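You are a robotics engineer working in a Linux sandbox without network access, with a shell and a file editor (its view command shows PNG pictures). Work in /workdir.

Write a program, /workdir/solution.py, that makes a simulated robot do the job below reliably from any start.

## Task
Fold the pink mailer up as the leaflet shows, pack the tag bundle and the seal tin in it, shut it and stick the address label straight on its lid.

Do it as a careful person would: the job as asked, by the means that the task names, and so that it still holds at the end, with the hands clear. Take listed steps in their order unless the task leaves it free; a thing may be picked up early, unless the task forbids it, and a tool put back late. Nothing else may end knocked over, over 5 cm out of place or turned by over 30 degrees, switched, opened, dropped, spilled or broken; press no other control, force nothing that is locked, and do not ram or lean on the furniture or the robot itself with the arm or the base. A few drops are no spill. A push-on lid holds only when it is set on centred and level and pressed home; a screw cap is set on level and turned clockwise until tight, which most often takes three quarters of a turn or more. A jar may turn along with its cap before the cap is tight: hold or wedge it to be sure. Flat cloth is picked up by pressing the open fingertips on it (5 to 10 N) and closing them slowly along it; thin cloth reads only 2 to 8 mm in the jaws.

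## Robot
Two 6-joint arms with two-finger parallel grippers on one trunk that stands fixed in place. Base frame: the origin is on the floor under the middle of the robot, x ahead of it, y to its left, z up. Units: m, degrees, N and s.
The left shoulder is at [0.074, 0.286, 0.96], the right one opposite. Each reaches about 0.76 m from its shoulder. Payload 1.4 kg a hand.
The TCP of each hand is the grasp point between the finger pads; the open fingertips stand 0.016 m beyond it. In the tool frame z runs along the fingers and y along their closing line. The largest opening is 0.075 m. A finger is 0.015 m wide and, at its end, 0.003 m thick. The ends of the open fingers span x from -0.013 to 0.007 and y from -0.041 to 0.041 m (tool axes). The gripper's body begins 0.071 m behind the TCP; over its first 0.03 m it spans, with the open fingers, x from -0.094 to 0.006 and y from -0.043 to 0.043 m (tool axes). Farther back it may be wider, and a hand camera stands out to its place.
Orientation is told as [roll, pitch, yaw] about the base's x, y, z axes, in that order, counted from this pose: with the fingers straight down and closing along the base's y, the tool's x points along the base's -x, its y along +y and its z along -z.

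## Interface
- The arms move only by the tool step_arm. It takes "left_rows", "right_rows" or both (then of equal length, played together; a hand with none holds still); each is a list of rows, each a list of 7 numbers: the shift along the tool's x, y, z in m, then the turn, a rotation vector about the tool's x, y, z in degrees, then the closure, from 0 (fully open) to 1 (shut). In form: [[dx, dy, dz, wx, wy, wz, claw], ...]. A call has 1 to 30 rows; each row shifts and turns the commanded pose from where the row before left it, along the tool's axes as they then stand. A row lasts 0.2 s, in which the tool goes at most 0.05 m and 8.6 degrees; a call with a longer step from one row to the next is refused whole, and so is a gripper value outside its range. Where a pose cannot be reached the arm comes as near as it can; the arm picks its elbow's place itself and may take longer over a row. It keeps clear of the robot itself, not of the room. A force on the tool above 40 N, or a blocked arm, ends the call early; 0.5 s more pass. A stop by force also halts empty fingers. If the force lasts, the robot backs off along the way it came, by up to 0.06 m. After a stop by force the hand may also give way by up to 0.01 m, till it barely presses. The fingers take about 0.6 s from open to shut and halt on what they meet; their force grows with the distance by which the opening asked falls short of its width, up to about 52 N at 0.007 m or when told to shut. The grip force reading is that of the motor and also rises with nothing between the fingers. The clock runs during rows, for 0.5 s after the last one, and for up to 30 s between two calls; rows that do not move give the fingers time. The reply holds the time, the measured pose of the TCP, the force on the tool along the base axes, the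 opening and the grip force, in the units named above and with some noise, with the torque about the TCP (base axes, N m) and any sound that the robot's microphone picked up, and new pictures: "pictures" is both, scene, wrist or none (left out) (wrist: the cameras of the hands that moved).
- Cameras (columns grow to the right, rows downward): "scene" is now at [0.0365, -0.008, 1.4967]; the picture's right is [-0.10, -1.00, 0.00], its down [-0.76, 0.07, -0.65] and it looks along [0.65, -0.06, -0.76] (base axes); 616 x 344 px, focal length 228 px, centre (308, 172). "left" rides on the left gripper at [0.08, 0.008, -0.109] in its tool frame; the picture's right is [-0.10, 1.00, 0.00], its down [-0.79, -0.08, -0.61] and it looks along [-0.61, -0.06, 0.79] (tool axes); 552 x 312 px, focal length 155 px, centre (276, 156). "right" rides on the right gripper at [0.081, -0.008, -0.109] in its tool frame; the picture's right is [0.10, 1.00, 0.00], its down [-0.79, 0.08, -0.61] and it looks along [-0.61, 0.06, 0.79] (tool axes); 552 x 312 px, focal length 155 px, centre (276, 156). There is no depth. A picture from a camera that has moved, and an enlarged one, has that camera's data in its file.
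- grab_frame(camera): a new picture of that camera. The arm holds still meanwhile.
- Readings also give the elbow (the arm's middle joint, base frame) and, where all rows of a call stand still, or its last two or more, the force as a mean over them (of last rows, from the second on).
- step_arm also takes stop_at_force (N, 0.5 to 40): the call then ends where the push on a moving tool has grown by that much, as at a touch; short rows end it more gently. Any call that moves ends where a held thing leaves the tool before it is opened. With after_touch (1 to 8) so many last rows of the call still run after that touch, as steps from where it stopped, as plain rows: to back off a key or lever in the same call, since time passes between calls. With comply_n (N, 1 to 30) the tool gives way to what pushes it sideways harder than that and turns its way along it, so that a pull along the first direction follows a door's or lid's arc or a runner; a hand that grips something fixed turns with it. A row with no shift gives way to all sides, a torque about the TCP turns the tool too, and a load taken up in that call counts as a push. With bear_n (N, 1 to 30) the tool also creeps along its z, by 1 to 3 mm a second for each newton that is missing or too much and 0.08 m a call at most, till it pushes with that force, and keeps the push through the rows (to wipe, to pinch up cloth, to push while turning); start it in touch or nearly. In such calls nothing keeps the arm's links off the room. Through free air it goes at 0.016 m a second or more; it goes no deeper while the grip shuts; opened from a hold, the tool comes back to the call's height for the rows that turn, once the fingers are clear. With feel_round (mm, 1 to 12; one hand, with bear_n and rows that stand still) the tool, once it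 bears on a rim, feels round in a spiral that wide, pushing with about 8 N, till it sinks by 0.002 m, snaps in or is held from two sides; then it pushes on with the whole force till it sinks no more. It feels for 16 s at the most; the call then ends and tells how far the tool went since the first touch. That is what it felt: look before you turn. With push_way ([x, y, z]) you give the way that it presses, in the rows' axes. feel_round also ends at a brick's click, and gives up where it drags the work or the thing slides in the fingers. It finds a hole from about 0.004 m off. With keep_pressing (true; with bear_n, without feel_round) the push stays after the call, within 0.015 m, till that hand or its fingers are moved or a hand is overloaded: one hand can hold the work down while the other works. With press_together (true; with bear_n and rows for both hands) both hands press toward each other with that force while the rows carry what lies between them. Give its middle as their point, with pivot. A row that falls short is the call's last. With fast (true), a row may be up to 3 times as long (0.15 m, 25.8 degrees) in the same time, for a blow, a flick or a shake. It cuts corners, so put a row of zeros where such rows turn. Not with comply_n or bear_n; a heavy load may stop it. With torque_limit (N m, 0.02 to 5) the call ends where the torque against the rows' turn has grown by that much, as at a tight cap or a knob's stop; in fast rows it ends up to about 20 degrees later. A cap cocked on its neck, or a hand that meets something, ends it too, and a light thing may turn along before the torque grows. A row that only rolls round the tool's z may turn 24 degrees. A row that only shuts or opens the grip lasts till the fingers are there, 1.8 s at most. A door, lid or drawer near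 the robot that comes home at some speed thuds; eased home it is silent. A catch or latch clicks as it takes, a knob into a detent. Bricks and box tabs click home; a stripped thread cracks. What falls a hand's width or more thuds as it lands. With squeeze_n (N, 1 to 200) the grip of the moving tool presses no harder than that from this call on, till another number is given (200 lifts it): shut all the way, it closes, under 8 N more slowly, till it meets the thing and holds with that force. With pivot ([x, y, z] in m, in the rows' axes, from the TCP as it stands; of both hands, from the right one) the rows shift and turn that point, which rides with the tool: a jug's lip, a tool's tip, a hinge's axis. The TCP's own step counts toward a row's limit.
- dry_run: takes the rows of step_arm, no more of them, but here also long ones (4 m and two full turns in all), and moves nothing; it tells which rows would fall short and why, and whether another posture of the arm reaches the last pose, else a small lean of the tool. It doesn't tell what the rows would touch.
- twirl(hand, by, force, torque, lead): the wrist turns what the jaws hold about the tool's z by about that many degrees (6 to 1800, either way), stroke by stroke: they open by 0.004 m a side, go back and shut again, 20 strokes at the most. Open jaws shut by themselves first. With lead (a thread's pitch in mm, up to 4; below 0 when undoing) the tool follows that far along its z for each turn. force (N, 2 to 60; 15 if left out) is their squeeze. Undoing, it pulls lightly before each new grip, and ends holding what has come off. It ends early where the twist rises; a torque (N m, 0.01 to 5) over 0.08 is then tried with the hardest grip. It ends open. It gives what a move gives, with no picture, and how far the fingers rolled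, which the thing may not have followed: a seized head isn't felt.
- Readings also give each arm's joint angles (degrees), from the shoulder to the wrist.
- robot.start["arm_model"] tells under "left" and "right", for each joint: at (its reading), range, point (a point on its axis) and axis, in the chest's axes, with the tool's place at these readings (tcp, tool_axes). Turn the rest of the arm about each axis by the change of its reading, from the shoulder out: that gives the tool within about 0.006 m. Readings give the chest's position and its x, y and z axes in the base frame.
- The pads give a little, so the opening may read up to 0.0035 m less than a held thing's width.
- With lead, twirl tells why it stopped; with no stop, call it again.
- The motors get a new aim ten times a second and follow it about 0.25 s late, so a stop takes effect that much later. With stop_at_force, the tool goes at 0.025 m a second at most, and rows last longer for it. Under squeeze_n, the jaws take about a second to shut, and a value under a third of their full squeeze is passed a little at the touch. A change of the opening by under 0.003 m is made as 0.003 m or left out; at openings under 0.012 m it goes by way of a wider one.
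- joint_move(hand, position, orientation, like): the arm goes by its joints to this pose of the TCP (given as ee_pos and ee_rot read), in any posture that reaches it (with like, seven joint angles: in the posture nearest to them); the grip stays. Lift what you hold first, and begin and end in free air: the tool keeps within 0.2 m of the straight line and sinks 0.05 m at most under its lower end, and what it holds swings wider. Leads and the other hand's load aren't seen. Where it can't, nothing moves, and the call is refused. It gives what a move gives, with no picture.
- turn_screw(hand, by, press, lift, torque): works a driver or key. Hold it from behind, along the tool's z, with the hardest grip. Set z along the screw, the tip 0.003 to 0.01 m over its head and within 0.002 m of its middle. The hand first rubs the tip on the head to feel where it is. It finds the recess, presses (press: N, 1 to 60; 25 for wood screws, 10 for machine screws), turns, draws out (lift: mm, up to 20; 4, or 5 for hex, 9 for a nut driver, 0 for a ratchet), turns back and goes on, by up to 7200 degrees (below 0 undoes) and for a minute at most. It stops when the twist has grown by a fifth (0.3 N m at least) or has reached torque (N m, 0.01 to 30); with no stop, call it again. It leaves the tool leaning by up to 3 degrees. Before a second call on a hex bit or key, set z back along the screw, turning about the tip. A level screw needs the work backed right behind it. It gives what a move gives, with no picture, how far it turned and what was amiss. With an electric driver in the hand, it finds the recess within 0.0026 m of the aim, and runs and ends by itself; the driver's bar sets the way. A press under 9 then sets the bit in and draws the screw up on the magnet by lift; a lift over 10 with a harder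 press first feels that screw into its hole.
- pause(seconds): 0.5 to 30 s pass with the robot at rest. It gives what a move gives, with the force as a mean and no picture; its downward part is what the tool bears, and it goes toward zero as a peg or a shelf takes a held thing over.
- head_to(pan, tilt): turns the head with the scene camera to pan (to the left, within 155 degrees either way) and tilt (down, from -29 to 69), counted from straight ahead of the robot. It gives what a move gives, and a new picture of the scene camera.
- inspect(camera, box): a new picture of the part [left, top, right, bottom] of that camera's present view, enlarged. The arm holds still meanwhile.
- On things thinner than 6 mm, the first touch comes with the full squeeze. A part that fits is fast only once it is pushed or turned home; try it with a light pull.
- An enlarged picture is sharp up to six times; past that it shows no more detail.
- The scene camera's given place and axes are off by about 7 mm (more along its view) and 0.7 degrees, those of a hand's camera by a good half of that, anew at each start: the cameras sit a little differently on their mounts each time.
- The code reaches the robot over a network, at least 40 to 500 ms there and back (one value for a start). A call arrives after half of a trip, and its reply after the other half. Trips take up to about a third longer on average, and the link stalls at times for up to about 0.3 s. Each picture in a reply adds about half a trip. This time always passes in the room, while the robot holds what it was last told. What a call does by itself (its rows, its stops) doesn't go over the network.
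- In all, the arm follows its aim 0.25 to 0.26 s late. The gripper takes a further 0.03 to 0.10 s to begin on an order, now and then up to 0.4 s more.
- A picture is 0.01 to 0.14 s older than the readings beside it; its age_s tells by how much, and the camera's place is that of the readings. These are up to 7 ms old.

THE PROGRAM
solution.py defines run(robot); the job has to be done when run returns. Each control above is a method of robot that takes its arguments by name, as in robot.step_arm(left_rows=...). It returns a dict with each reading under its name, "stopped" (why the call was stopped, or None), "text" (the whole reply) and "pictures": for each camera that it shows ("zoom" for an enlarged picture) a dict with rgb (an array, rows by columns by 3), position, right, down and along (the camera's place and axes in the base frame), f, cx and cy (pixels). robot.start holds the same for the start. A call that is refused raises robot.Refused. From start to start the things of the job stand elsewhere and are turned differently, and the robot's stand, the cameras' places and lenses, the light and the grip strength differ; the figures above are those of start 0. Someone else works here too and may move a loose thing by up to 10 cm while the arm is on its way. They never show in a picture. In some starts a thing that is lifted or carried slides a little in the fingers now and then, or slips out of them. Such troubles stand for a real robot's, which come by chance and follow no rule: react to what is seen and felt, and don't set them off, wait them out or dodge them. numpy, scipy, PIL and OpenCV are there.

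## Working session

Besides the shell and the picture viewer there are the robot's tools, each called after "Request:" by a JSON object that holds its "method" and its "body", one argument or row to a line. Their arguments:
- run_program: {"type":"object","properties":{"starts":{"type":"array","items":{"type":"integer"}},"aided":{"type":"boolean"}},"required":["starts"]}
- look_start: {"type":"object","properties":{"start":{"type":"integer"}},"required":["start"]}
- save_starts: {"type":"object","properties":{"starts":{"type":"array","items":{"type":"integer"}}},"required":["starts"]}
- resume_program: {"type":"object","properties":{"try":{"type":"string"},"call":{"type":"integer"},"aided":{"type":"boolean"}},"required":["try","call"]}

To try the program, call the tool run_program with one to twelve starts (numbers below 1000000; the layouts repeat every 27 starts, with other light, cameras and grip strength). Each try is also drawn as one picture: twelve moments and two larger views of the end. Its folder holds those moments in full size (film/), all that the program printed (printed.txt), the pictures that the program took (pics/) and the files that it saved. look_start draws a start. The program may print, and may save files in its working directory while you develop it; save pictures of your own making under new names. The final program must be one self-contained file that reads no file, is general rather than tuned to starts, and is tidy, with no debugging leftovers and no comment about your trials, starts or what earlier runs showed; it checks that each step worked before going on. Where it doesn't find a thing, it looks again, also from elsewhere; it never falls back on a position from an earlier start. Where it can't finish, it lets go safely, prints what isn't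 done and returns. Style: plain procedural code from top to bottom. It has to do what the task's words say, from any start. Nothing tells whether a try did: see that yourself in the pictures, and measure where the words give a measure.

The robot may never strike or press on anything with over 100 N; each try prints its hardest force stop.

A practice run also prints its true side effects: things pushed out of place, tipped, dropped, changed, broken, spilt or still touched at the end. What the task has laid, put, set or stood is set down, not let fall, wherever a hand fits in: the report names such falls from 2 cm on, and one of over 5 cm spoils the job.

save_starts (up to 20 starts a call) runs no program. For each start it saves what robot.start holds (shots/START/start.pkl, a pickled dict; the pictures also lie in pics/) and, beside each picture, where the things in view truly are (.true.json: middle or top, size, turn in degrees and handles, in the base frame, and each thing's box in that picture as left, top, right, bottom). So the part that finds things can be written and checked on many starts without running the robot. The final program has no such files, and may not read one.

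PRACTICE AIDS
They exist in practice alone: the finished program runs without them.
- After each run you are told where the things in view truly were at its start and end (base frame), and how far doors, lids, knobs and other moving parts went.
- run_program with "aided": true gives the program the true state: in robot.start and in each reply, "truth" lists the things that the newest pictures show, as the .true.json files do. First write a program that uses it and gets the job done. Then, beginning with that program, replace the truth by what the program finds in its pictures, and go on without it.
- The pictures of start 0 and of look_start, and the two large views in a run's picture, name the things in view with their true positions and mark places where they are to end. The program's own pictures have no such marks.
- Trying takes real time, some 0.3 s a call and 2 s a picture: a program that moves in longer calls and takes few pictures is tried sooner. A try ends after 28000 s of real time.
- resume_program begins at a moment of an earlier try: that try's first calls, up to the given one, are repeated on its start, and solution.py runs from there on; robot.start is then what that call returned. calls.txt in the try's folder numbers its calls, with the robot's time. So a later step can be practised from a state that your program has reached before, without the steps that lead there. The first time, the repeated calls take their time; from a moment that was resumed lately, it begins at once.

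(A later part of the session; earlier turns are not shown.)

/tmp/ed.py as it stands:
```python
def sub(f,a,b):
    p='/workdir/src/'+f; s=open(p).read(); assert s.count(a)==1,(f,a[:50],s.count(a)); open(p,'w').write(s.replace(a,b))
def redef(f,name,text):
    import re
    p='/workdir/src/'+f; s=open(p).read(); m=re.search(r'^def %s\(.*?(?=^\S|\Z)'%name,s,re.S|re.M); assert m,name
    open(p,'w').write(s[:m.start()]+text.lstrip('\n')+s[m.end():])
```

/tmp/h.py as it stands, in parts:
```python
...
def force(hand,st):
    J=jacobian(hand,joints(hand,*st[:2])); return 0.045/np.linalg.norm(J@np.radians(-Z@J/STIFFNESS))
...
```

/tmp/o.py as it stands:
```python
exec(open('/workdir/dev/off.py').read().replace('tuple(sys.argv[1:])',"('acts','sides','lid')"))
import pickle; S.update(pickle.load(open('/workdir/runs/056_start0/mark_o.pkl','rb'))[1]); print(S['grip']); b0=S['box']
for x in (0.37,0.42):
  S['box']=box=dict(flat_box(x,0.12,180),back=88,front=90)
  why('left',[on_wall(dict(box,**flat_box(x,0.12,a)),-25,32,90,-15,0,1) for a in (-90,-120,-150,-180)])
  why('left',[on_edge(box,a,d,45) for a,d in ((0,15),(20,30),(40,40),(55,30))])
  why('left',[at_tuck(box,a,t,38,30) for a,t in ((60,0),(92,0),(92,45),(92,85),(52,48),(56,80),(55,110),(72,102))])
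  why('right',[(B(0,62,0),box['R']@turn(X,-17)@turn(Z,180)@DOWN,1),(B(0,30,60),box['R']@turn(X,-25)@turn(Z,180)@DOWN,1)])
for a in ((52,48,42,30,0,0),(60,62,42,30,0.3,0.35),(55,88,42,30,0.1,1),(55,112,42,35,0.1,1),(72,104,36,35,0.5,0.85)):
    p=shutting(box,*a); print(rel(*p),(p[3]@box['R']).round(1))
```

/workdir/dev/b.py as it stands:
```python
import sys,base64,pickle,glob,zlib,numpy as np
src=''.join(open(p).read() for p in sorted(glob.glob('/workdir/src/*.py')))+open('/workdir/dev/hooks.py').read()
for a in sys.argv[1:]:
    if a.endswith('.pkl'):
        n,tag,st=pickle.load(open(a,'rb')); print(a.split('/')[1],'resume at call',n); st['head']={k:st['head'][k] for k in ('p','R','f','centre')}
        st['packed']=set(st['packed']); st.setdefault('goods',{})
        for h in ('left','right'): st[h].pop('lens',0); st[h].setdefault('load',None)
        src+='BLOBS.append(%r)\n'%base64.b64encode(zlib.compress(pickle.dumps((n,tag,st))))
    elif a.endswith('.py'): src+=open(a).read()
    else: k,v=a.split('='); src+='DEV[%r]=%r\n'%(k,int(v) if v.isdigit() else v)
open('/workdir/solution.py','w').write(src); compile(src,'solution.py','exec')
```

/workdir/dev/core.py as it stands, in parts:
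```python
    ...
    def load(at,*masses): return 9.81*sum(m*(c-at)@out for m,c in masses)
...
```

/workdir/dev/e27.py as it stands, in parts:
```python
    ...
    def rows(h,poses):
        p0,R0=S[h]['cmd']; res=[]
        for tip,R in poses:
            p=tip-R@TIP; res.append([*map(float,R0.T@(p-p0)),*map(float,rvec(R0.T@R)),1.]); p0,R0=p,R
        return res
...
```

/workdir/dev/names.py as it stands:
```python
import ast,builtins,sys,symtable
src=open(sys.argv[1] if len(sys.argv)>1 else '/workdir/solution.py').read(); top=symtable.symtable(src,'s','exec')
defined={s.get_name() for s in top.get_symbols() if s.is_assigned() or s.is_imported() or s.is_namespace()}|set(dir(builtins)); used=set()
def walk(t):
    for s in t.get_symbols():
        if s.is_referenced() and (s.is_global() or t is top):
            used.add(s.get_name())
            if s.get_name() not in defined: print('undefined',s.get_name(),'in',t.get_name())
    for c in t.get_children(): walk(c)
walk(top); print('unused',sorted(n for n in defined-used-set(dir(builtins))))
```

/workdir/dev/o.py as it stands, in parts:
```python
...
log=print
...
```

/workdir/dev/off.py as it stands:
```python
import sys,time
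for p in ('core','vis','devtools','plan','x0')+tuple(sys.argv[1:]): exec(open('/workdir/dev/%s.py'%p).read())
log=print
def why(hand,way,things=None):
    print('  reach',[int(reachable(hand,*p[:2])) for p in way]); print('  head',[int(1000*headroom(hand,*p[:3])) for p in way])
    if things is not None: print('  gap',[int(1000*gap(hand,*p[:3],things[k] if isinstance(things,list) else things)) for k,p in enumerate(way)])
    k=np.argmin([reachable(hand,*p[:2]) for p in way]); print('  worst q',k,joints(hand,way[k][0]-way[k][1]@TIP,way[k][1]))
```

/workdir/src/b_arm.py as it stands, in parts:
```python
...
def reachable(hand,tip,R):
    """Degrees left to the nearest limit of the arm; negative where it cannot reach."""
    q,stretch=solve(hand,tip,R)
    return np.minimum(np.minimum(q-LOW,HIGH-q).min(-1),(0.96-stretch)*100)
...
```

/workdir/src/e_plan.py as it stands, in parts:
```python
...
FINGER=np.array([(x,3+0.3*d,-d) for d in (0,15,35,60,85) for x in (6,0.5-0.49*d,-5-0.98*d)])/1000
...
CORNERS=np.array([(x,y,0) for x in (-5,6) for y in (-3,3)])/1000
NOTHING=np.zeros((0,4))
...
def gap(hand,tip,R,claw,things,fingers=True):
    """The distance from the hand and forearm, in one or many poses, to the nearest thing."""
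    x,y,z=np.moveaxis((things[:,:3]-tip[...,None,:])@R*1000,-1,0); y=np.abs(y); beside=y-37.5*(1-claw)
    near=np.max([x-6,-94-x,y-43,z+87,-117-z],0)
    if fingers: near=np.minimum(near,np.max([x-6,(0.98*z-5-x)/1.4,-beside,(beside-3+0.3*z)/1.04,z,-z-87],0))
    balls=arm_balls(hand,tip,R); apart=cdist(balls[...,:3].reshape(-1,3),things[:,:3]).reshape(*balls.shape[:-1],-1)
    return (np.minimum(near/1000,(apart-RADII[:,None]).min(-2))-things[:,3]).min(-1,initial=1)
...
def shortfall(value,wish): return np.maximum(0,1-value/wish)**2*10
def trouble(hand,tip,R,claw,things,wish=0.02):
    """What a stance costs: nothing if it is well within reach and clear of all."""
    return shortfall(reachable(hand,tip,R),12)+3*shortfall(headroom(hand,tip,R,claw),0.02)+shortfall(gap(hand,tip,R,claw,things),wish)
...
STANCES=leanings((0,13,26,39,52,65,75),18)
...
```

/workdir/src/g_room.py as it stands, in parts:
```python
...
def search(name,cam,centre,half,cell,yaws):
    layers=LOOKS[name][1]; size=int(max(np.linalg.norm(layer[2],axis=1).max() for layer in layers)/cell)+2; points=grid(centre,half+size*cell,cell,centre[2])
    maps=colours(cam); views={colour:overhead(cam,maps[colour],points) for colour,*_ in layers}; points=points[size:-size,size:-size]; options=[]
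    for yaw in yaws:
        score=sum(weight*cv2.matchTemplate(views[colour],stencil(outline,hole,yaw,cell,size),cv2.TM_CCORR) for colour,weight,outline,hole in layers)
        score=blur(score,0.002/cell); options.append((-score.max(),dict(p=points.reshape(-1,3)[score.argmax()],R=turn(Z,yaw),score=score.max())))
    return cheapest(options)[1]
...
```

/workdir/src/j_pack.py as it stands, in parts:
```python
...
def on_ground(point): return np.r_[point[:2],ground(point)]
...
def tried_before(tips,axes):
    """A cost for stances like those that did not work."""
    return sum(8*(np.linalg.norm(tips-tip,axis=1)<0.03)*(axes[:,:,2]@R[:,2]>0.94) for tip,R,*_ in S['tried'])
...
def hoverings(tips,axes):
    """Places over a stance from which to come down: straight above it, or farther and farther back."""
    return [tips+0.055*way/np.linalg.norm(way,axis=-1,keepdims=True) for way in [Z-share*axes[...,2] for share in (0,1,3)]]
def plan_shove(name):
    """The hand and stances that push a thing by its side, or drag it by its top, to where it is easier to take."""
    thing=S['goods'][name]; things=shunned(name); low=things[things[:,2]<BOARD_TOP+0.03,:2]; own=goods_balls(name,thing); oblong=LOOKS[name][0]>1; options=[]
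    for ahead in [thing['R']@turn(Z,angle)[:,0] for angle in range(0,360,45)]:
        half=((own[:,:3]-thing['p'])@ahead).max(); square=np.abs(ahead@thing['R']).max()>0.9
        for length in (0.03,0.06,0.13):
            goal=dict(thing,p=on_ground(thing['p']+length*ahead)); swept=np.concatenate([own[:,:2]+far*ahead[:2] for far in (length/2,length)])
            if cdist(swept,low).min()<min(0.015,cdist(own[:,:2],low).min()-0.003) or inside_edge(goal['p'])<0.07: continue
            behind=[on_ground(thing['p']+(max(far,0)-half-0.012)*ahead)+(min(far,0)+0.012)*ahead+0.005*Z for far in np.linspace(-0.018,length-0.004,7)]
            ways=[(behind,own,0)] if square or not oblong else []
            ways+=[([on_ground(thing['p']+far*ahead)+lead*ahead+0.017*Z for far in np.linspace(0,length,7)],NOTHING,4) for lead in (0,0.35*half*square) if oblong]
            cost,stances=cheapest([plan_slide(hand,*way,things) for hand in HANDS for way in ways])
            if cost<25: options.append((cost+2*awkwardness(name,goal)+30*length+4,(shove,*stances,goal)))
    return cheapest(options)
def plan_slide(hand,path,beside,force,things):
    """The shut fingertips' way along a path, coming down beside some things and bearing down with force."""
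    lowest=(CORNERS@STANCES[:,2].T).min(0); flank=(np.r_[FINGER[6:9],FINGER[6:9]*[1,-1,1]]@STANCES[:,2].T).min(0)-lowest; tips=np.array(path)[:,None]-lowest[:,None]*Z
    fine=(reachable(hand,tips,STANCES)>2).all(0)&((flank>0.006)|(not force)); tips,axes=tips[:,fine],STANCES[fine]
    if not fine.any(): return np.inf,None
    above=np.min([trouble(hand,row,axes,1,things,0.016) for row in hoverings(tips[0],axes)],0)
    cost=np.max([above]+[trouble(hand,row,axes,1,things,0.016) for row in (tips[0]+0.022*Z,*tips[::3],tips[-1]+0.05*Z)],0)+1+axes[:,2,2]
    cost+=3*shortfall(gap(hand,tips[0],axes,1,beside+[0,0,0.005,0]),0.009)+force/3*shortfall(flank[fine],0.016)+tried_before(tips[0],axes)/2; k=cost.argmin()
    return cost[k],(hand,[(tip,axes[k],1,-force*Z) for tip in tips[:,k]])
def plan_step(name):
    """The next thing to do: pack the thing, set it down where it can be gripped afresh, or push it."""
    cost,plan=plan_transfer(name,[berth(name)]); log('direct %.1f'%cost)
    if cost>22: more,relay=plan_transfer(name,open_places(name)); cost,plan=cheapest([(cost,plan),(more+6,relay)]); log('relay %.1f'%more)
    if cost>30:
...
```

```bash
cd /workdir; cat > /tmp/q3.py <<'E'
exec(open('/workdir/dev/o.py').read())
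import re
M={'left':np.array([[-0.10,1,0],[-0.79,-0.08,-0.61],[-0.61,-0.06,0.79]]).T,'right':np.array([[0.10,1,0],[-0.79,0.08,-0.61],[-0.61,0.06,0.79]]).T}
F=np.r_[FINGER[6:9],FINGER[6:9]*[1,-1,1]]; rows=[]
for d in sorted(glob.glob('/workdir/runs/*_start*')):
    if int(os.path.basename(d)[:3])<94 or not os.path.exists(d+'/log.txt'): continue
    L=open(d+'/log.txt').read().split('\n')
    for i,l in enumerate(L):
        m=re.match(r'\[(\d+)\] +shove (\w+) lag \[(.*)\] push (\S+)',l)
        if not m: continue
        def truth(l):
            t=re.search(r'sight tag bundle .*array\(\[ *(\S+), +(\S+), +(\S+)\]\), (\S+), ',l); return t and np.array([float(t[1]),float(t[2]),float(t[4])])
        pre=[x for x in L[:i] if 'sight ' in x][-1]; touch=[x.split()[-1] for x in L[max(0,i-4):i] if 'touch' in x]
        if 'tag bundle' not in pre or truth(pre) is None: continue
        post=[truth(x) for x in L[i:i+40] if truth(x) is not None]
        n=int(re.match(r'\[(\d+)',pre)[1]); cam=pickle.load(open(d+'/sight%03d.pkl'%n,'rb'))['cam']; R=cam['R']@np.linalg.inv(M[m[2]])
        mv=post[-1 if len(post)<3 else 2]-truth(pre) if post else [0,0,0]
        rows.append((R[2,2],'%s %s %-5s z_z %.2f x_z %.2f y_z %.2f flank %2d touch %s lag [%s] push %s moved %s'%(os.path.basename(d),m[1],m[2],R[2,2],R[2,0],R[2,1],1000*((F@R[2]).min()-(CORNERS@R[2]).min()),touch,m[3],m[4],mv)))
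for r in sorted(rows): print(r[1])
E
python3 /tmp/q3.py
```

```text
096_start35 430 right z_z -0.90 x_z 0.14 y_z -0.41 flank 22 touch [] lag [4 1 1] push 0.0 moved [129. -23.  -9.]
103_start115 574 right z_z -0.90 x_z 0.00 y_z -0.44 flank 26 touch ['-6'] lag [ 3  1 -1] push 4.6 moved [ -33. -239.   27.]
096_start32 513 right z_z -0.90 x_z 0.01 y_z 0.44 flank 26 touch [] lag [-3  1  0] push 0.0 moved [112.  50.  -5.]
102_start53 140 right z_z -0.90 x_z -0.33 y_z 0.29 flank 28 touch ['-7'] lag [-2 -5  0] push 5.3 moved [  1. -14.   0.]
103_start119 519 right z_z -0.78 x_z -0.00 y_z -0.62 flank 20 touch ['25'] lag [-3 18 33] push 5.7 moved [ -6.  -2. 360.]
097_start75 400 right z_z -0.78 x_z -0.21 y_z -0.59 flank 21 touch [] lag [ 1  7 14] push 1.6 moved [ 2. -1.  2.]
098_start58 426 right z_z -0.78 x_z 0.01 y_z 0.62 flank 20 touch [] lag [1 3 7] push 2.5 moved [-131. -269. -148.]
102_start53 185 right z_z -0.78 x_z 0.41 y_z 0.47 flank  8 touch ['-7'] lag [-2 -1 -1] push 5.1 moved [-196.  405.   30.]
102_start75 122 left  z_z -0.78 x_z 0.00 y_z -0.62 flank 20 touch ['1'] lag [ 3  6 17] push 5.2 moved [-13.  59.   0.]
103_start112 451 right z_z -0.78 x_z 0.00 y_z 0.63 flank 20 touch ['-9'] lag [ 1 -2  0] push 4.9 moved [-244.  322.  -74.]
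102_start53 96 right z_z -0.78 x_z 0.23 y_z 0.58 flank 13 touch ['-7'] lag [0 0 0] push 4.6 moved [  2. -12.  -1.]
102_start58 95 right z_z -0.77 x_z 0.00 y_z 0.63 flank 20 touch ['-8'] lag [ 1 -1  0] push 4.6 moved [-129. -254.  -34.]
103_start115 523 left  z_z -0.62 x_z -0.42 y_z 0.66 flank 14 touch ['5', '1'] lag [ 6  1 17] push 5.3 moved [ 1. -1.  0.]
098_start75 610 right z_z -0.62 x_z 0.13 y_z 0.77 flank  9 touch [] lag [-3 10 18] push 1.1 moved [0. 0. 0.]
103_start119 577 right z_z -0.62 x_z 0.19 y_z -0.76 flank  7 touch ['5'] lag [ 0  5 14] push 4.4 moved [-7.  3.  1.]
103_start115 543 left  z_z -0.62 x_z -0.14 y_z -0.77 flank 13 touch ['4'] lag [ 6  3 16] push 5.8 moved [ 0. -1.  0.]
098_start75 664 right z_z -0.62 x_z 0.13 y_z 0.77 flank  9 touch [] lag [-2  6 16] push 1.1 moved [0. 0. 0.]
098_start75 727 right z_z -0.62 x_z 0.13 y_z 0.77 flank  9 touch [] lag [-2  5 11] push 1.0 moved [0. 0. 0.]
098_start75 701 right z_z -0.62 x_z 0.12 y_z 0.77 flank  9 touch [] lag [-2  4 13] push 1.0 moved [0. 0. 0.]
098_start75 475 right z_z -0.62 x_z 0.12 y_z 0.77 flank  9 touch [] lag [-1  3 11] push 1.0 moved [0. 0. 0.]
098_start75 638 right z_z -0.62 x_z 0.12 y_z 0.77 flank  9 touch [] lag [-2  7 15] push 1.1 moved [0. 0. 0.]
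098_start75 832 right z_z -0.62 x_z 0.13 y_z 0.77 flank  9 touch [] lag [-2  6 16] push 1.0 moved [-1.  0.  0.]
103_start119 608 right z_z -0.62 x_z -0.56 y_z 0.55 flank 15 touch ['6', '0'] lag [-5 15 23] push 5.7 moved [0. 0. 0.]
098_start75 755 right z_z -0.62 x_z 0.12 y_z 0.77 flank  9 touch [] lag [-2  7 14] push 1.1 moved [0. 0. 0.]
102_start53 162 right z_z -0.62 x_z 0.24 y_z 0.74 flank  5 touch ['-8'] lag [ 2 -5 14] push 6.1 moved [ 0. -3.  0.]
098_start75 584 right z_z -0.62 x_z 0.13 y_z 0.77 flank  9 touch [] lag [-2  9 24] push 1.0 moved [0. 0. 0.]
098_start75 860 right z_z -0.62 x_z 0.12 y_z 0.77 flank  9 touch [] lag [-2  4 12] push 1.0 moved [0. 0. 0.]
098_start75 541 right z_z -0.62 x_z 0.12 y_z 0.77 flank  9 touch [] lag [-2  6 16] push 1.0 moved [0. 0. 0.]
098_start67 950 right z_z -0.61 x_z -0.61 y_z 0.49 flank 16 touch [] lag [-1  1  9] push 1.0 moved [0. 0. 0.]
098_start67 796 right z_z -0.61 x_z -0.61 y_z 0.49 flank 16 touch [] lag [-1  1 10] push 1.1 moved [0. 0. 0.]
098_start75 515 right z_z -0.61 x_z 0.12 y_z 0.78 flank  9 touch [] lag [0 0 2] push 1.7 moved [-7. 25. -6.]
098_start67 742 right z_z -0.61 x_z -0.61 y_z 0.49 flank 16 touch [] lag [-1  1 11] push 1.0 moved [0. 0. 0.]
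098_start67 690 right z_z -0.61 x_z -0.61 y_z 0.50 flank 16 touch [] lag [0 1 8] push 1.0 moved [0. 0. 0.]
098_start75 781 right z_z -0.61 x_z 0.11 y_z 0.78 flank  9 touch [] lag [-2  6 15] push 1.0 moved [0. 0. 0.]
098_start67 590 right z_z -0.61 x_z -0.61 y_z 0.49 flank 16 touch [] lag [-1  2 10] push 1.0 moved [0. 0. 0.]
098_start67 471 right z_z -0.61 x_z -0.61 y_z 0.49 flank 16 touch [] lag [-1 -2  4] push 1.1 moved [0. 0. 0.]
098_start67 914 right z_z -0.61 x_z -0.61 y_z 0.50 flank 16 touch [] lag [-2  0  8] push 1.1 moved [0. 0. 0.]
098_start67 572 right z_z -0.61 x_z -0.61 y_z 0.50 flank 16 touch [] lag [-1  1  9] push 1.0 moved [0. 0. 0.]
098_start67 814 right z_z -0.61 x_z -0.62 y_z 0.49 flank 16 touch [] lag [-1 -1  5] push 1.0 moved [0. 0. 0.]
098_start75 495 right z_z -0.61 x_z 0.12 y_z 0.78 flank  9 touch [] lag [-3  6 15] push 1.1 moved [0. 0. 0.]
098_start67 860 right z_z -0.61 x_z -0.62 y_z 0.49 flank 16 touch [] lag [-1  2  8] push 1.0 moved [0. 0. 0.]
098_start67 608 right z_z -0.61 x_z -0.62 y_z 0.49 flank 16 touch [] lag [-1  1  8] push 1.0 moved [0. 0. 0.]
098_start67 554 right z_z -0.61 x_z -0.62 y_z 0.49 flank 16 touch [] lag [-1  1  8] push 1.0 moved [0. 0. 0.]
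098_start67 724 right z_z -0.61 x_z -0.62 y_z 0.49 flank 16 touch [] lag [-1  2 11] push 1.0 moved [0. 0. 0.]
098_start67 842 right z_z -0.61 x_z -0.62 y_z 0.49 flank 16 touch [] lag [-1  1  7] push 1.0 moved [0. 0. 0.]
098_start67 878 right z_z -0.61 x_z -0.62 y_z 0.49 flank 16 touch [] lag [-1  2 10] push 1.0 moved [0. 0. 0.]
098_start67 932 right z_z -0.61 x_z -0.62 y_z 0.49 flank 16 touch [] lag [-1  0  6] push 1.1 moved [0. 0. 0.]
098_start67 417 right z_z -0.61 x_z -0.62 y_z 0.49 flank 16 touch [] lag [-1  1  7] push 1.0 moved [0. 0. 0.]
098_start67 778 right z_z -0.61 x_z -0.62 y_z 0.49 flank 16 touch [] lag [-1  0  7] push 1.0 moved [0. 0. 0.]
098_start67 707 right z_z -0.61 x_z -0.62 y_z 0.49 flank 16 touch [] lag [-1  1  9] push 1.0 moved [0. 0. 0.]
098_start67 896 right z_z -0.61 x_z -0.62 y_z 0.49 flank 16 touch [] lag [-2  2  9] push 1.0 moved [0. 0. 0.]
098_start67 626 right z_z -0.61 x_z -0.62 y_z 0.50 flank 16 touch [] lag [-1  0  6] push 1.0 moved [0. 0. 0.]
098_start67 662 right z_z -0.61 x_z -0.62 y_z 0.50 flank 16 touch [] lag [-1  2 10] push 1.0 moved [0. 0. 0.]
098_start67 760 right z_z -0.61 x_z -0.62 y_z 0.49 flank 16 touch [] lag [-1  1  8] push 1.0 moved [0. 0. 0.]
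098_start67 968 right z_z -0.61 x_z -0.62 y_z 0.49 flank 16 touch [] lag [-1  0  6] push 1.0 moved [0. 0. 0.]
098_start67 536 right z_z -0.61 x_z -0.63 y_z 0.49 flank 16 touch [] lag [-1 -2  2] push 1.1 moved [0. 0. 0.]
098_start67 644 right z_z -0.61 x_z -0.62 y_z 0.49 flank 16 touch [] lag [ 0  1 10] push 1.0 moved [0. 0. 0.]
098_start67 507 right z_z -0.61 x_z -0.63 y_z 0.49 flank 16 touch [] lag [-2 -1  5] push 1.2 moved [0. 0. 0.]
098_start67 435 right z_z -0.60 x_z -0.62 y_z 0.49 flank 15 touch [] lag [ 0  2 14] push 1.1 moved [0. 0. 0.]
098_start67 453 right z_z -0.60 x_z -0.63 y_z 0.49 flank 16 touch [] lag [-2 -1  6] push 1.1 moved [0. 0. 0.]
098_start67 489 right z_z -0.60 x_z -0.62 y_z 0.49 flank 15 touch [] lag [-2  0  7] push 1.1 moved [0. 0. 0.]
103_start119 548 right z_z -0.60 x_z 0.19 y_z -0.77 flank  6 touch ['5'] lag [-3 14 23] push 5.6 moved [  -5.    2. -359.]
102_start53 118 right z_z -0.42 x_z -0.54 y_z 0.72 flank  7 touch ['-7'] lag [ 4  9 15] push 4.3 moved [  1. -14.   0.]
098_start67 399 right z_z -0.42 x_z -0.55 y_z 0.72 flank  7 touch [] lag [ 0  1 12] push 1.0 moved [-1. -4.  4.]
```

```bash
cd /workdir; cat > /tmp/e.py <<'E'
exec(open('/workdir/dev/ed.py').read())
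redef('j_pack.py','plan_slide','''
def plan_slide(hand,path,beside,force,things):
    """The shut fingertips' way along a path, coming down beside some things and bearing down with force."""
    lowest=(CORNERS@STANCES[:,2].T).min(0); tips=np.array(path)[:,None]-lowest[:,None]*Z
    # Only steep fingers meet a top with their pads, which grip it.
    steep=(STANCES[:,2,2]<-0.75)&((np.r_[FINGER[6:9],FINGER[6:9]*[1,-1,1]]@STANCES[:,2].T).min(0)>lowest+0.01)
    fine=(reachable(hand,tips,STANCES)>2).all(0)&(steep|(not force)); tips,axes=tips[:,fine],STANCES[fine]
    if not fine.any(): return np.inf,None
    above=np.min([trouble(hand,row,axes,1,things,0.016) for row in hoverings(tips[0],axes)],0)
    cost=np.max([above]+[trouble(hand,row,axes,1,things,0.016) for row in (tips[0]+0.022*Z,*tips[::3],tips[-1]+0.05*Z)],0)+1+axes[:,2,2]
    cost+=3*shortfall(gap(hand,tips[0],axes,1,beside+[0,0,0.005,0]),0.009)+tried_before(tips[0],axes)/2; k=cost.argmin()
    return cost[k],(hand,[(tip,axes[k],1,-force*Z) for tip in tips[:,k]])
''')
sub('j_pack.py',"""            ways+=[([on_ground(thing['p']+far*ahead)+lead*ahead+0.017*Z for far in np.linspace(0,length,7)],NOTHING,4) for lead in (0,0.35*half*square) if oblong]
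""","""            leads=[lead for lead in np.outer((0,-0.019,0.019),thing['R'][:,0]) if oblong and lead@ahead>-0.001]
            ways+=[([on_ground(thing['p']+far*ahead)+lead+0.017*Z for far in np.linspace(0,length,7)],NOTHING,4) for lead in leads]
""")
sub('j_pack.py',"if cost<25: options","if cost<32: options")
E
python3 /tmp/e.py; python3 /tmp/q1.py;  python3 dev/pk.py 21 4 24 26 2>&1 | cut -c1-200 | grep -v '^direct\|^relay\|cost'
```

```text
103_start115 [ 0.528 -0.225  0.834] -168.5
direct 101.2
relay 98.1
shove 29.1 now 96.7
   shove left from [ 532. -191.  779.] to [ 423. -120.  779.] z [ 0.4  -0.48 -0.78] x [-0.55 -0.81  0.22] force -4.0 wedge [17, 23, 31, 40] label gap [0, 1, 10, 2, 7, 42] feeder 8 11s
direct 3.1
pack the tag bundle cost 3.1
   transfer right [ 0.49  0.1  -0.87] to [0.378 0.184 0.752] 0s
103_start119 [ 0.695 -0.242  0.834] -178.50000000000003
direct 119.8
relay 110.6
shove 25.9 now 107.6
   shove right from [ 719. -187.  779.] to [ 589. -187.  779.] z [ 0.62 -0.11 -0.78] x [ 0.1  -0.97  0.22] force -4.0 wedge [17, 23, 31, 40] label gap [6, 9, 11, 9, 14, 23] feeder 24 3s
direct 7.7
pack the tag bundle cost 7.7
   transfer right [ 0.6  -0.08 -0.79] to [0.405 0.185 0.752] 0s
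103_start112 [ 0.551 -0.135  0.834] 81.5
direct 66.2
relay 35.5
shove 8.5 now 31.7
   shove right from [ 637. -168.  779.] to [ 628. -227.  779.] z [ 0.4   0.48 -0.78] x [-0.55  0.81  0.22] force -4.0 wedge [17, 23, 31, 40] label gap [26, 24, 27, 25, 30, 52] feeder 18 4s
direct 14.5
pack the tag bundle cost 14.5
   transfer right [ 0.27  0.66 -0.7 ] to [0.4   0.177 0.752] 0s
layout 21
  tag [645. -75.] 109    direct 125.9;    relay inf;    shove 64.3 now 118.6; F4 -> shove right [625. -18.] r33 h61 g-10 lean39 3s
  tag [625. -18.] 109    direct 33.5;    relay inf;    shove 20.2 now 26.5; F4 -> shove left [583. 105.] r5 h62 g6 lean39 5s
  sea [718. -50.] 109    direct inf;    relay inf;    shove 104.5 now 198.0; F0 -> shove right [676.  73.] r10 h38 g4 lean51 2s
  sea [676.  73.] 109    direct 81.1;    relay inf;    shove 52.8 now 73.2; F0 -> shove right [666. 101.] r12 h28 g5 lean51 5s
layout 4
  tag [ 636. -149.] 81    direct 63.5;    relay 34.5;    shove 8.6 now 31.3; F4 -> shove right [ 627. -208.] r30 h49 g18 lean39 4s
  sea [ 712. -161.] 81    direct 44.2;    relay 37.7;    shove 31.1 now 34.2; F0 -> shove right [ 694. -137.] r10 h22 g54 lean51 4s
layout 24
  sea [693. -69.] 163    direct 44.2;    relay 37.7;    shove 21.8 now 34.2; F0 -> shove right [684. -98.] r17 h15 g11 lean65 4s
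layout 26
  tag [ 648. -276.] 87    direct 97.6;    relay 85.0;    shove 52.8 now 81.4; F4 -> shove right [ 646. -306.] r32 h69 g3 lean39 5s
  tag [ 646. -306.] 87    direct 72.9;    relay 43.0;    shove 39.5 now 40.4; F4 -> shove right [ 640. -436.] r40 h49 g11 lean39 5s
  tag [ 640. -436.] 87    direct 50.4;    relay 30.4;    shove 8.0 now 27.1; F4 -> shove right [ 510. -429.] r13 h63 g42 lean25 8s
```

```bash
cd /workdir; python3 - <<'E'
exec(open('/workdir/dev/ed.py').read())
sub('j_pack.py',"if cost<32: options.append((cost+2*awkwardness","if cost<32: options.append((max(cost,3*cost-22)+2*awkwardness")
E
python3 /tmp/q1.py | head -16;  python3 dev/pk.py 21 26 2>&1 | cut -c1-200 | grep -v '^direct\|^relay\|cost'; cat dev/pk.py | cut -c1-260
```

```text
103_start115 [ 0.528 -0.225  0.834] -168.5
direct 101.2
relay 98.1
shove 49.4 now 96.7
   shove left from [ 532. -191.  779.] to [ 423. -120.  779.] z [ 0.4  -0.48 -0.78] x [-0.55 -0.81  0.22] force -4.0 wedge [17, 23, 31, 40] label gap [0, 1, 10, 2, 7, 42] feeder 8 10s
direct 3.1
pack the tag bundle cost 3.1
   transfer right [ 0.49  0.1  -0.87] to [0.378 0.184 0.752] 1s
103_start119 [ 0.695 -0.242  0.834] -178.50000000000003
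direct 119.8
relay 110.6
shove 36.1 now 107.6
   shove right from [ 719. -187.  779.] to [ 589. -187.  779.] z [ 0.62 -0.11 -0.78] x [ 0.1  -0.97  0.22] force -4.0 wedge [17, 23, 31, 40] label gap [6, 9, 11, 9, 14, 23] feeder 24 3s
direct 7.7
pack the tag bundle cost 7.7
   transfer right [ 0.6  -0.08 -0.79] to [0.405 0.185 0.752] 0s
layout 21
  tag [645. -75.] 109    direct 125.9;    relay inf;    shove 94.1 now 118.6; F0 -> shove right [635. -47.] r6 h25 g-1 lean51 4s
  tag [635. -47.] 109    direct 81.3;    relay inf;    shove 42.8 now 70.5; F4 -> shove right [625. -18.] r20 h69 g0 lean39 4s
  tag [625. -18.] 109    direct 33.5;    relay inf;    shove 20.4 now 26.5; F4 -> shove left [583. 105.] r5 h62 g6 lean39 5s
  sea [718. -50.] 109    direct inf;    relay inf;    shove 129.3 now 198.0; F0 -> shove right [676.  73.] r10 h38 g4 lean51 2s
  sea [676.  73.] 109    direct 81.1;    relay inf;    shove 55.7 now 73.2; F0 -> shove right [666. 101.] r12 h28 g5 lean51 5s
layout 26
  tag [ 648. -276.] 87    direct 97.6;    relay 85.0;    shove 52.8 now 81.4; F4 -> shove right [ 646. -306.] r32 h69 g3 lean39 4s
  tag [ 646. -306.] 87    direct 72.9;    relay 43.0;    shove 39.5 now 40.4; F4 -> shove right [ 640. -436.] r40 h49 g11 lean39 5s
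  tag [ 640. -436.] 87    direct 50.4;    relay 30.4;    shove 8.0 now 27.1; F4 -> shove right [ 510. -429.] r13 h63 g42 lean25 8s
exec(open('/workdir/dev/lay.py').read())
log=lambda *a:print('   ',*a,end=';')
for k in map(int,sys.argv[1:]):
    layout_state(k); S['tried']=[]; print('layout',k)
    for name in GOODS:
        for it in range(5):
            t=time.time(); th=S['goods'][name]; print(' ',name[:3],(th['p'][:2]*1000).round(),round(heading(th['R'])),end='')
            try: a,hand,*plan=plan_step(name)
            except RuntimeError as e: print(e); break
            st=plan[0][0][:3] if a is shove else plan[0]; print(' F%d'%-plan[0][0][3][2] if a is shove else '',end='')
            print(' ->',a.__name__,hand,(plan[-1]['p'][:2]*1000).round(),'r%d h%d g%d lean%d'%(reachable(hand,*st[:2]),1000*headroom(hand,*st),1000*gap(hand,*st,besides(name)),np.degrees(np.arccos(-st[1][2,2]))),'%.0fs'%(time.time()-t))
            S['goods'][name]=plan[-1]
            if is_inside(plan[-1]['p']): break
        S['goods'][name]=berth(name); S['packed'].add(name)
```

```bash
cd /workdir; python3 dev/b.py once=0 peek=0; python3 dev/names.py
```

```text
unused ['_', 'os', 'panel_points', 'run', 'sys']
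```

Request:
{"method": "run_program", "body": {
  "starts": [120,121,122,123,124,125,126,127,128,129,130,131],
  "aided": true
}}

```text
start 120: the program ran to its end; ended at 1132 s after 492 calls; force stops 0; side effects: none; picture: runs/104_start120/film.png
truly, at the start (base frame, m): pink mailer middle [0.377, 0.214, 0.751], turned -128.0 degrees; tag bundle middle [0.427, -0.334, 0.768], turned 19.0 degrees; pink mailer inside top [0.38, 0.212, 0.752], turned -128.0 degrees; seal tin middle [0.451, -0.407, 0.767], turned 19.0 degrees; address label middle [0.398, -0.248, 0.834], turned 19.0 degrees; pink mailer right inner wall middle [0.268, 0.074, 0.751], turned to -0.0 degrees (shut 90.0, open 0.0); pink mailer right wall top middle [0.287, 0.098, 0.751], turned to -0.0 degrees (shut 90.0, open 0.0); pink mailer right outer wall middle [0.306, 0.123, 0.751], turned to -0.0 degrees (shut 90.0, open 0.0); pink mailer right back ear middle [0.377, 0.078, 0.751], turned to 0.0 degrees (shut 90.0, open 0.0); pink mailer right front ear middle [0.245, 0.18, 0.751], turned to -0.0 degrees (shut 90.0, open 0.0); pink mailer right lid wing middle [0.451, 0.032, 0.751], turned to 0.0 degrees (shut 90.0, open 0.0); pink mailer back wall middle [0.444, 0.162, 0.751], turned to -0.0 degrees (shut 90.0, open 0.0); pink mailer front wall middle [0.31, 0.266, 0.751], turned to 0.0 degrees (shut 90.0, open 0.0); pink mailer lid middle [0.51, 0.111, 0.751], turned to 0.0 degrees (shut 90.0, open 0.0); label feeder middle [0.385, -0.21, 0.796], turned 19.0 degrees; swap goods board middle [0.413, -0.291, 0.754], turned 19.0 degrees
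truly, at the end (base frame, m): pink mailer middle [0.391, 0.145, 0.751], turned -87.0 degrees; tag bundle middle [0.394, 0.174, 0.761], turned 10.0 degrees; pink mailer inside top [0.395, 0.145, 0.752], turned -87.0 degrees; seal tin middle [0.451, -0.407, 0.767], turned 19.0 degrees; address label middle [0.398, -0.248, 0.834], turned 19.0 degrees; pink mailer left lid wing middle [0.453, 0.248, 0.864], turned to 8.2 degrees (shut 90.0, open 0.0); pink mailer left wall top middle [0.386, 0.228, 0.809], turned to 90.9 degrees (shut 90.0, open 0.0); swap goods board middle [0.413, -0.291, 0.754], turned 19.0 degrees; pink mailer left front ear middle [0.354, 0.227, 0.779], turned to 89.5 degrees (shut 90.0, open 0.0); pink mailer left outer wall middle [0.386, 0.231, 0.78], turned to 89.6 degrees (shut 90.0, open 0.0); pink mailer left inner wall middle [0.386, 0.226, 0.78], turned to 89.5 degrees (shut 90.0, open 0.0); label feeder middle [0.385, -0.21, 0.796], turned 19.0 degrees; pink mailer left back ear middle [0.418, 0.23, 0.779], turned to 89.5 degrees (shut 90.0, open 0.0); pink mailer tuck flap middle [0.481, 0.15, 0.94], turned to 0.1 degrees (shut 90.0, open 0.0); pink mailer lid middle [0.461, 0.149, 0.862], turned to -13.7 degrees (shut 90.0, open 0.0); pink mailer front wall middle [0.334, 0.142, 0.78], turned to 89.2 degrees (shut 90.0, open 0.0)
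truly, parts that move: pink mailer right inner wall turns from 90 (shut) to 0 (open) degrees: -0 at the start, -0 to 103.4 on the way, 91.4 at the end; pink mailer right wall top turns from 90 (shut) to 0 (open) degrees: -0 at the start, -0.2 to 103.1 on the way, 89 at the end; pink mailer right outer wall turns from 90 (shut) to 0 (open) degrees: -0 at the start, -0 to 90.5 on the way, 89.6 at the end; pink mailer right back ear turns from 90 (shut) to 0 (open) degrees: 0 at the start, -21.3 to 137.8 on the way, 89.5 at the end; pink mailer right front ear turns from 90 (shut) to 0 (open) degrees: -0 at the start, -0 to 152.3 on the way, 89.5 at the end; pink mailer right lid wing turns from 90 (shut) to 0 (open) degrees: 0 at the start, 0 to 0 on the way, 0 at the end; pink mailer back wall turns from 90 (shut) to 0 (open) degrees: -0 at the start, -1 to 149.6 on the way, 89.2 at the end; pink mailer front wall turns from 90 (shut) to 0 (open) degrees: 0 at the start, -6.9 to 89.3 on the way, 89.2 at the end
While trying to pack the tag bundle: the arms were stopped: out of reach.
While trying to pack the tag bundle: the arms were stopped: out of reach.
While trying to pack the tag bundle: the arms were stopped: out of reach.

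start 121: the program ran to its end; ended at 1608 s after 635 calls; force stops 0; side effects: none; picture: runs/104_start121/film.png
truly, at the start (base frame, m): pink mailer middle [0.398, 0.198, 0.751], turned -128.0 degrees; tag bundle middle [0.602, -0.255, 0.768], turned 5.0 degrees; pink mailer inside top [0.401, 0.195, 0.752], turned -128.0 degrees; seal tin middle [0.609, -0.332, 0.767], turned 5.0 degrees; address label middle [0.594, -0.165, 0.834], turned 5.0 degrees; pink mailer right outer wall middle [0.327, 0.107, 0.751], turned to -0.0 degrees (shut 90.0, open 0.0); pink mailer right wall top middle [0.307, 0.083, 0.751], turned to -0.0 degrees (shut 90.0, open 0.0); pink mailer right front ear middle [0.265, 0.164, 0.751], turned to -0.0 degrees (shut 90.0, open 0.0); pink mailer right inner wall middle [0.288, 0.058, 0.751], turned to 0.0 degrees (shut 90.0, open 0.0); pink mailer right back ear middle [0.397, 0.061, 0.751], turned to 0.0 degrees (shut 90.0, open 0.0); pink mailer front wall middle [0.331, 0.25, 0.751], turned to 0.0 degrees (shut 90.0, open 0.0); pink mailer back wall middle [0.465, 0.145, 0.751], turned to -0.0 degrees (shut 90.0, open 0.0); pink mailer right lid wing middle [0.471, 0.015, 0.751], turned to 0.0 degrees (shut 90.0, open 0.0); pink mailer left front ear middle [0.399, 0.334, 0.751], turned to -0.0 degrees (shut 90.0, open 0.0); pink mailer left outer wall middle [0.469, 0.288, 0.751], turned to -0.0 degrees (shut 90.0, open 0.0); pink mailer lid middle [0.53, 0.094, 0.751], turned to -0.0 degrees (shut 90.0, open 0.0)
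truly, at the end (base frame, m): pink mailer middle [0.394, 0.134, 0.751], turned 175.0 degrees; pink mailer inside top [0.394, 0.13, 0.752], turned 175.0 degrees; address label middle [0.381, 0.133, 0.808], turned -3.0 degrees; pink mailer right front ear middle [0.314, 0.172, 0.779], turned to 89.5 degrees (shut 90.0, open 0.0); pink mailer front wall middle [0.399, 0.19, 0.78], turned to 89.7 degrees (shut 90.0, open 0.0); pink mailer tuck flap middle [0.399, 0.188, 0.779], turned to 88.1 degrees (shut 90.0, open 0.0); pink mailer right wall top middle [0.311, 0.141, 0.809], turned to 95.4 degrees (shut 90.0, open 0.0); pink mailer right lid wing middle [0.319, 0.141, 0.785], turned to 94.2 degrees (shut 90.0, open 0.0); pink mailer right outer wall middle [0.309, 0.141, 0.78], turned to 89.6 degrees (shut 90.0, open 0.0); pink mailer right inner wall middle [0.314, 0.141, 0.78], turned to 83.8 degrees (shut 90.0, open 0.0); pink mailer lid middle [0.394, 0.134, 0.807], turned to 91.4 degrees (shut 90.0, open 0.0); pink mailer right back ear middle [0.309, 0.11, 0.778], turned to 89.5 degrees (shut 90.0, open 0.0); pink mailer left front ear middle [0.48, 0.159, 0.779], turned to 89.5 degrees (shut 90.0, open 0.0)
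truly, parts that move: pink mailer right outer wall turns from 90 (shut) to 0 (open) degrees: -0 at the start, -0 to 90.5 on the way, 89.6 at the end; pink mailer right wall top turns from 90 (shut) to 0 (open) degrees: -0 at the start, -0.2 to 100.8 on the way, 95.4 at the end; pink mailer right front ear turns from 90 (shut) to 0 (open) degrees: -0 at the start, -0 to 142.1 on the way, 89.5 at the end; pink mailer right inner wall turns from 90 (shut) to 0 (open) degrees: 0 at the start, 0 to 106.9 on the way, 83.8 at the end; pink mailer right back ear turns from 90 (shut) to 0 (open) degrees: 0 at the start, -16.9 to 142.5 on the way, 89.5 at the end; pink mailer front wall turns from 90 (shut) to 0 (open) degrees: 0 at the start, -7.1 to 91.5 on the way, 89.7 at the end; pink mailer back wall turns from 90 (shut) to 0 (open) degrees: -0 at the start, -1 to 148.1 on the way, 90.8 at the end; pink mailer right lid wing turns from 90 (shut) to 0 (open) degrees: 0 at the start, 0 to 160.2 on the way, 94.2 at the end

start 122: the program ran to its end; ended at 1420 s after 645 calls; force stops 0; side effects: none; picture: runs/104_start122/film.png
truly, at the start (base frame, m): pink mailer middle [0.464, 0.089, 0.751], turned -75.0 degrees; tag bundle middle [0.464, -0.236, 0.768], turned -75.0 degrees; pink mailer inside top [0.468, 0.09, 0.752], turned -75.0 degrees; seal tin middle [0.389, -0.255, 0.767], turned -75.0 degrees; address label middle [0.551, -0.213, 0.834], turned -75.0 degrees; pink mailer front wall middle [0.382, 0.066, 0.751], turned to 0.0 degrees (shut 90.0, open 0.0); pink mailer left front ear middle [0.355, 0.171, 0.751], turned to -0.0 degrees (shut 90.0, open 0.0); pink mailer right front ear middle [0.412, -0.037, 0.751], turned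 to -0.0 degrees (shut 90.0, open 0.0); swap goods board middle [0.507, -0.225, 0.754], turned -75.0 degrees; pink mailer left outer wall middle [0.433, 0.2, 0.751], turned to -0.0 degrees (shut 90.0, open 0.0); pink mailer left wall top middle [0.425, 0.23, 0.751], turned to 0.0 degrees (shut 90.0, open 0.0); label feeder middle [0.591, -0.203, 0.796], turned -75.0 degrees; pink mailer right inner wall middle [0.51, -0.082, 0.751], turned to 0.0 degrees (shut 90.0, open 0.0); pink mailer right outer wall middle [0.494, -0.022, 0.751], turned to -0.0 degrees (shut 90.0, open 0.0); pink mailer left inner wall middle [0.417, 0.26, 0.751], turned to 0.0 degrees (shut 90.0, open 0.0); pink mailer right wall top middle [0.502, -0.052, 0.751], turned to 0.0 degrees (shut 90.0, open 0.0)
truly, at the end (base frame, m): pink mailer middle [0.384, 0.114, 0.751], turned 170.0 degrees; tag bundle middle [0.423, 0.118, 0.761], turned 82.0 degrees; seal tin middle [0.36, 0.116, 0.76], turned -88.0 degrees; address label middle [0.551, -0.213, 0.834], turned -75.0 degrees; pink mailer tuck flap middle [0.395, 0.175, 0.862], turned to 50.1 degrees (shut 90.0, open 0.0); pink mailer right lid wing middle [0.31, 0.132, 0.822], turned to 93.2 degrees (shut 90.0, open 0.0); pink mailer right wall top middle [0.302, 0.129, 0.809], turned to 89.1 degrees (shut 90.0, open 0.0); pink mailer front wall middle [0.394, 0.169, 0.78], turned to 90.9 degrees (shut 90.0, open 0.0); pink mailer right outer wall middle [0.299, 0.129, 0.78], turned to 89.5 degrees (shut 90.0, open 0.0); pink mailer lid middle [0.383, 0.105, 0.839], turned to 55.1 degrees (shut 90.0, open 0.0); swap goods board middle [0.507, -0.225, 0.754], turned -75.0 degrees; desk top right drawer middle [0.512, -0.512, 0.636], slid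 to 0.0 (shut 0.0, open 0.33)
truly, parts that move: pink mailer front wall turns from 90 (shut) to 0 (open) degrees: 0 at the start, -8 to 91.5 on the way, 90.9 at the end; pink mailer left front ear turns from 90 (shut) to 0 (open) degrees: -0 at the start, -0 to 151 on the way, 89.5 at the end; pink mailer right front ear turns from 90 (shut) to 0 (open) degrees: -0 at the start, -0 to 152.4 on the way, 89.5 at the end; pink mailer left outer wall turns from 90 (shut) to 0 (open) degrees: -0 at the start, -0.1 to 90.5 on the way, 89.6 at the end; pink mailer left wall top turns from 90 (shut) to 0 (open) degrees: 0 at the start, 0 to 103.3 on the way, 88.1 at the end; pink mailer right inner wall turns from 90 (shut) to 0 (open) degrees: 0 at the start, 0 to 101.4 on the way, 90.2 at the end; pink mailer right outer wall turns from 90 (shut) to 0 (open) degrees: -0 at the start, -0.2 to 90.5 on the way, 89.5 at the end; pink mailer left inner wall turns from 90 (shut) to 0 (open) degrees: 0 at the start, 0 to 93.1 on the way, 92 at the end
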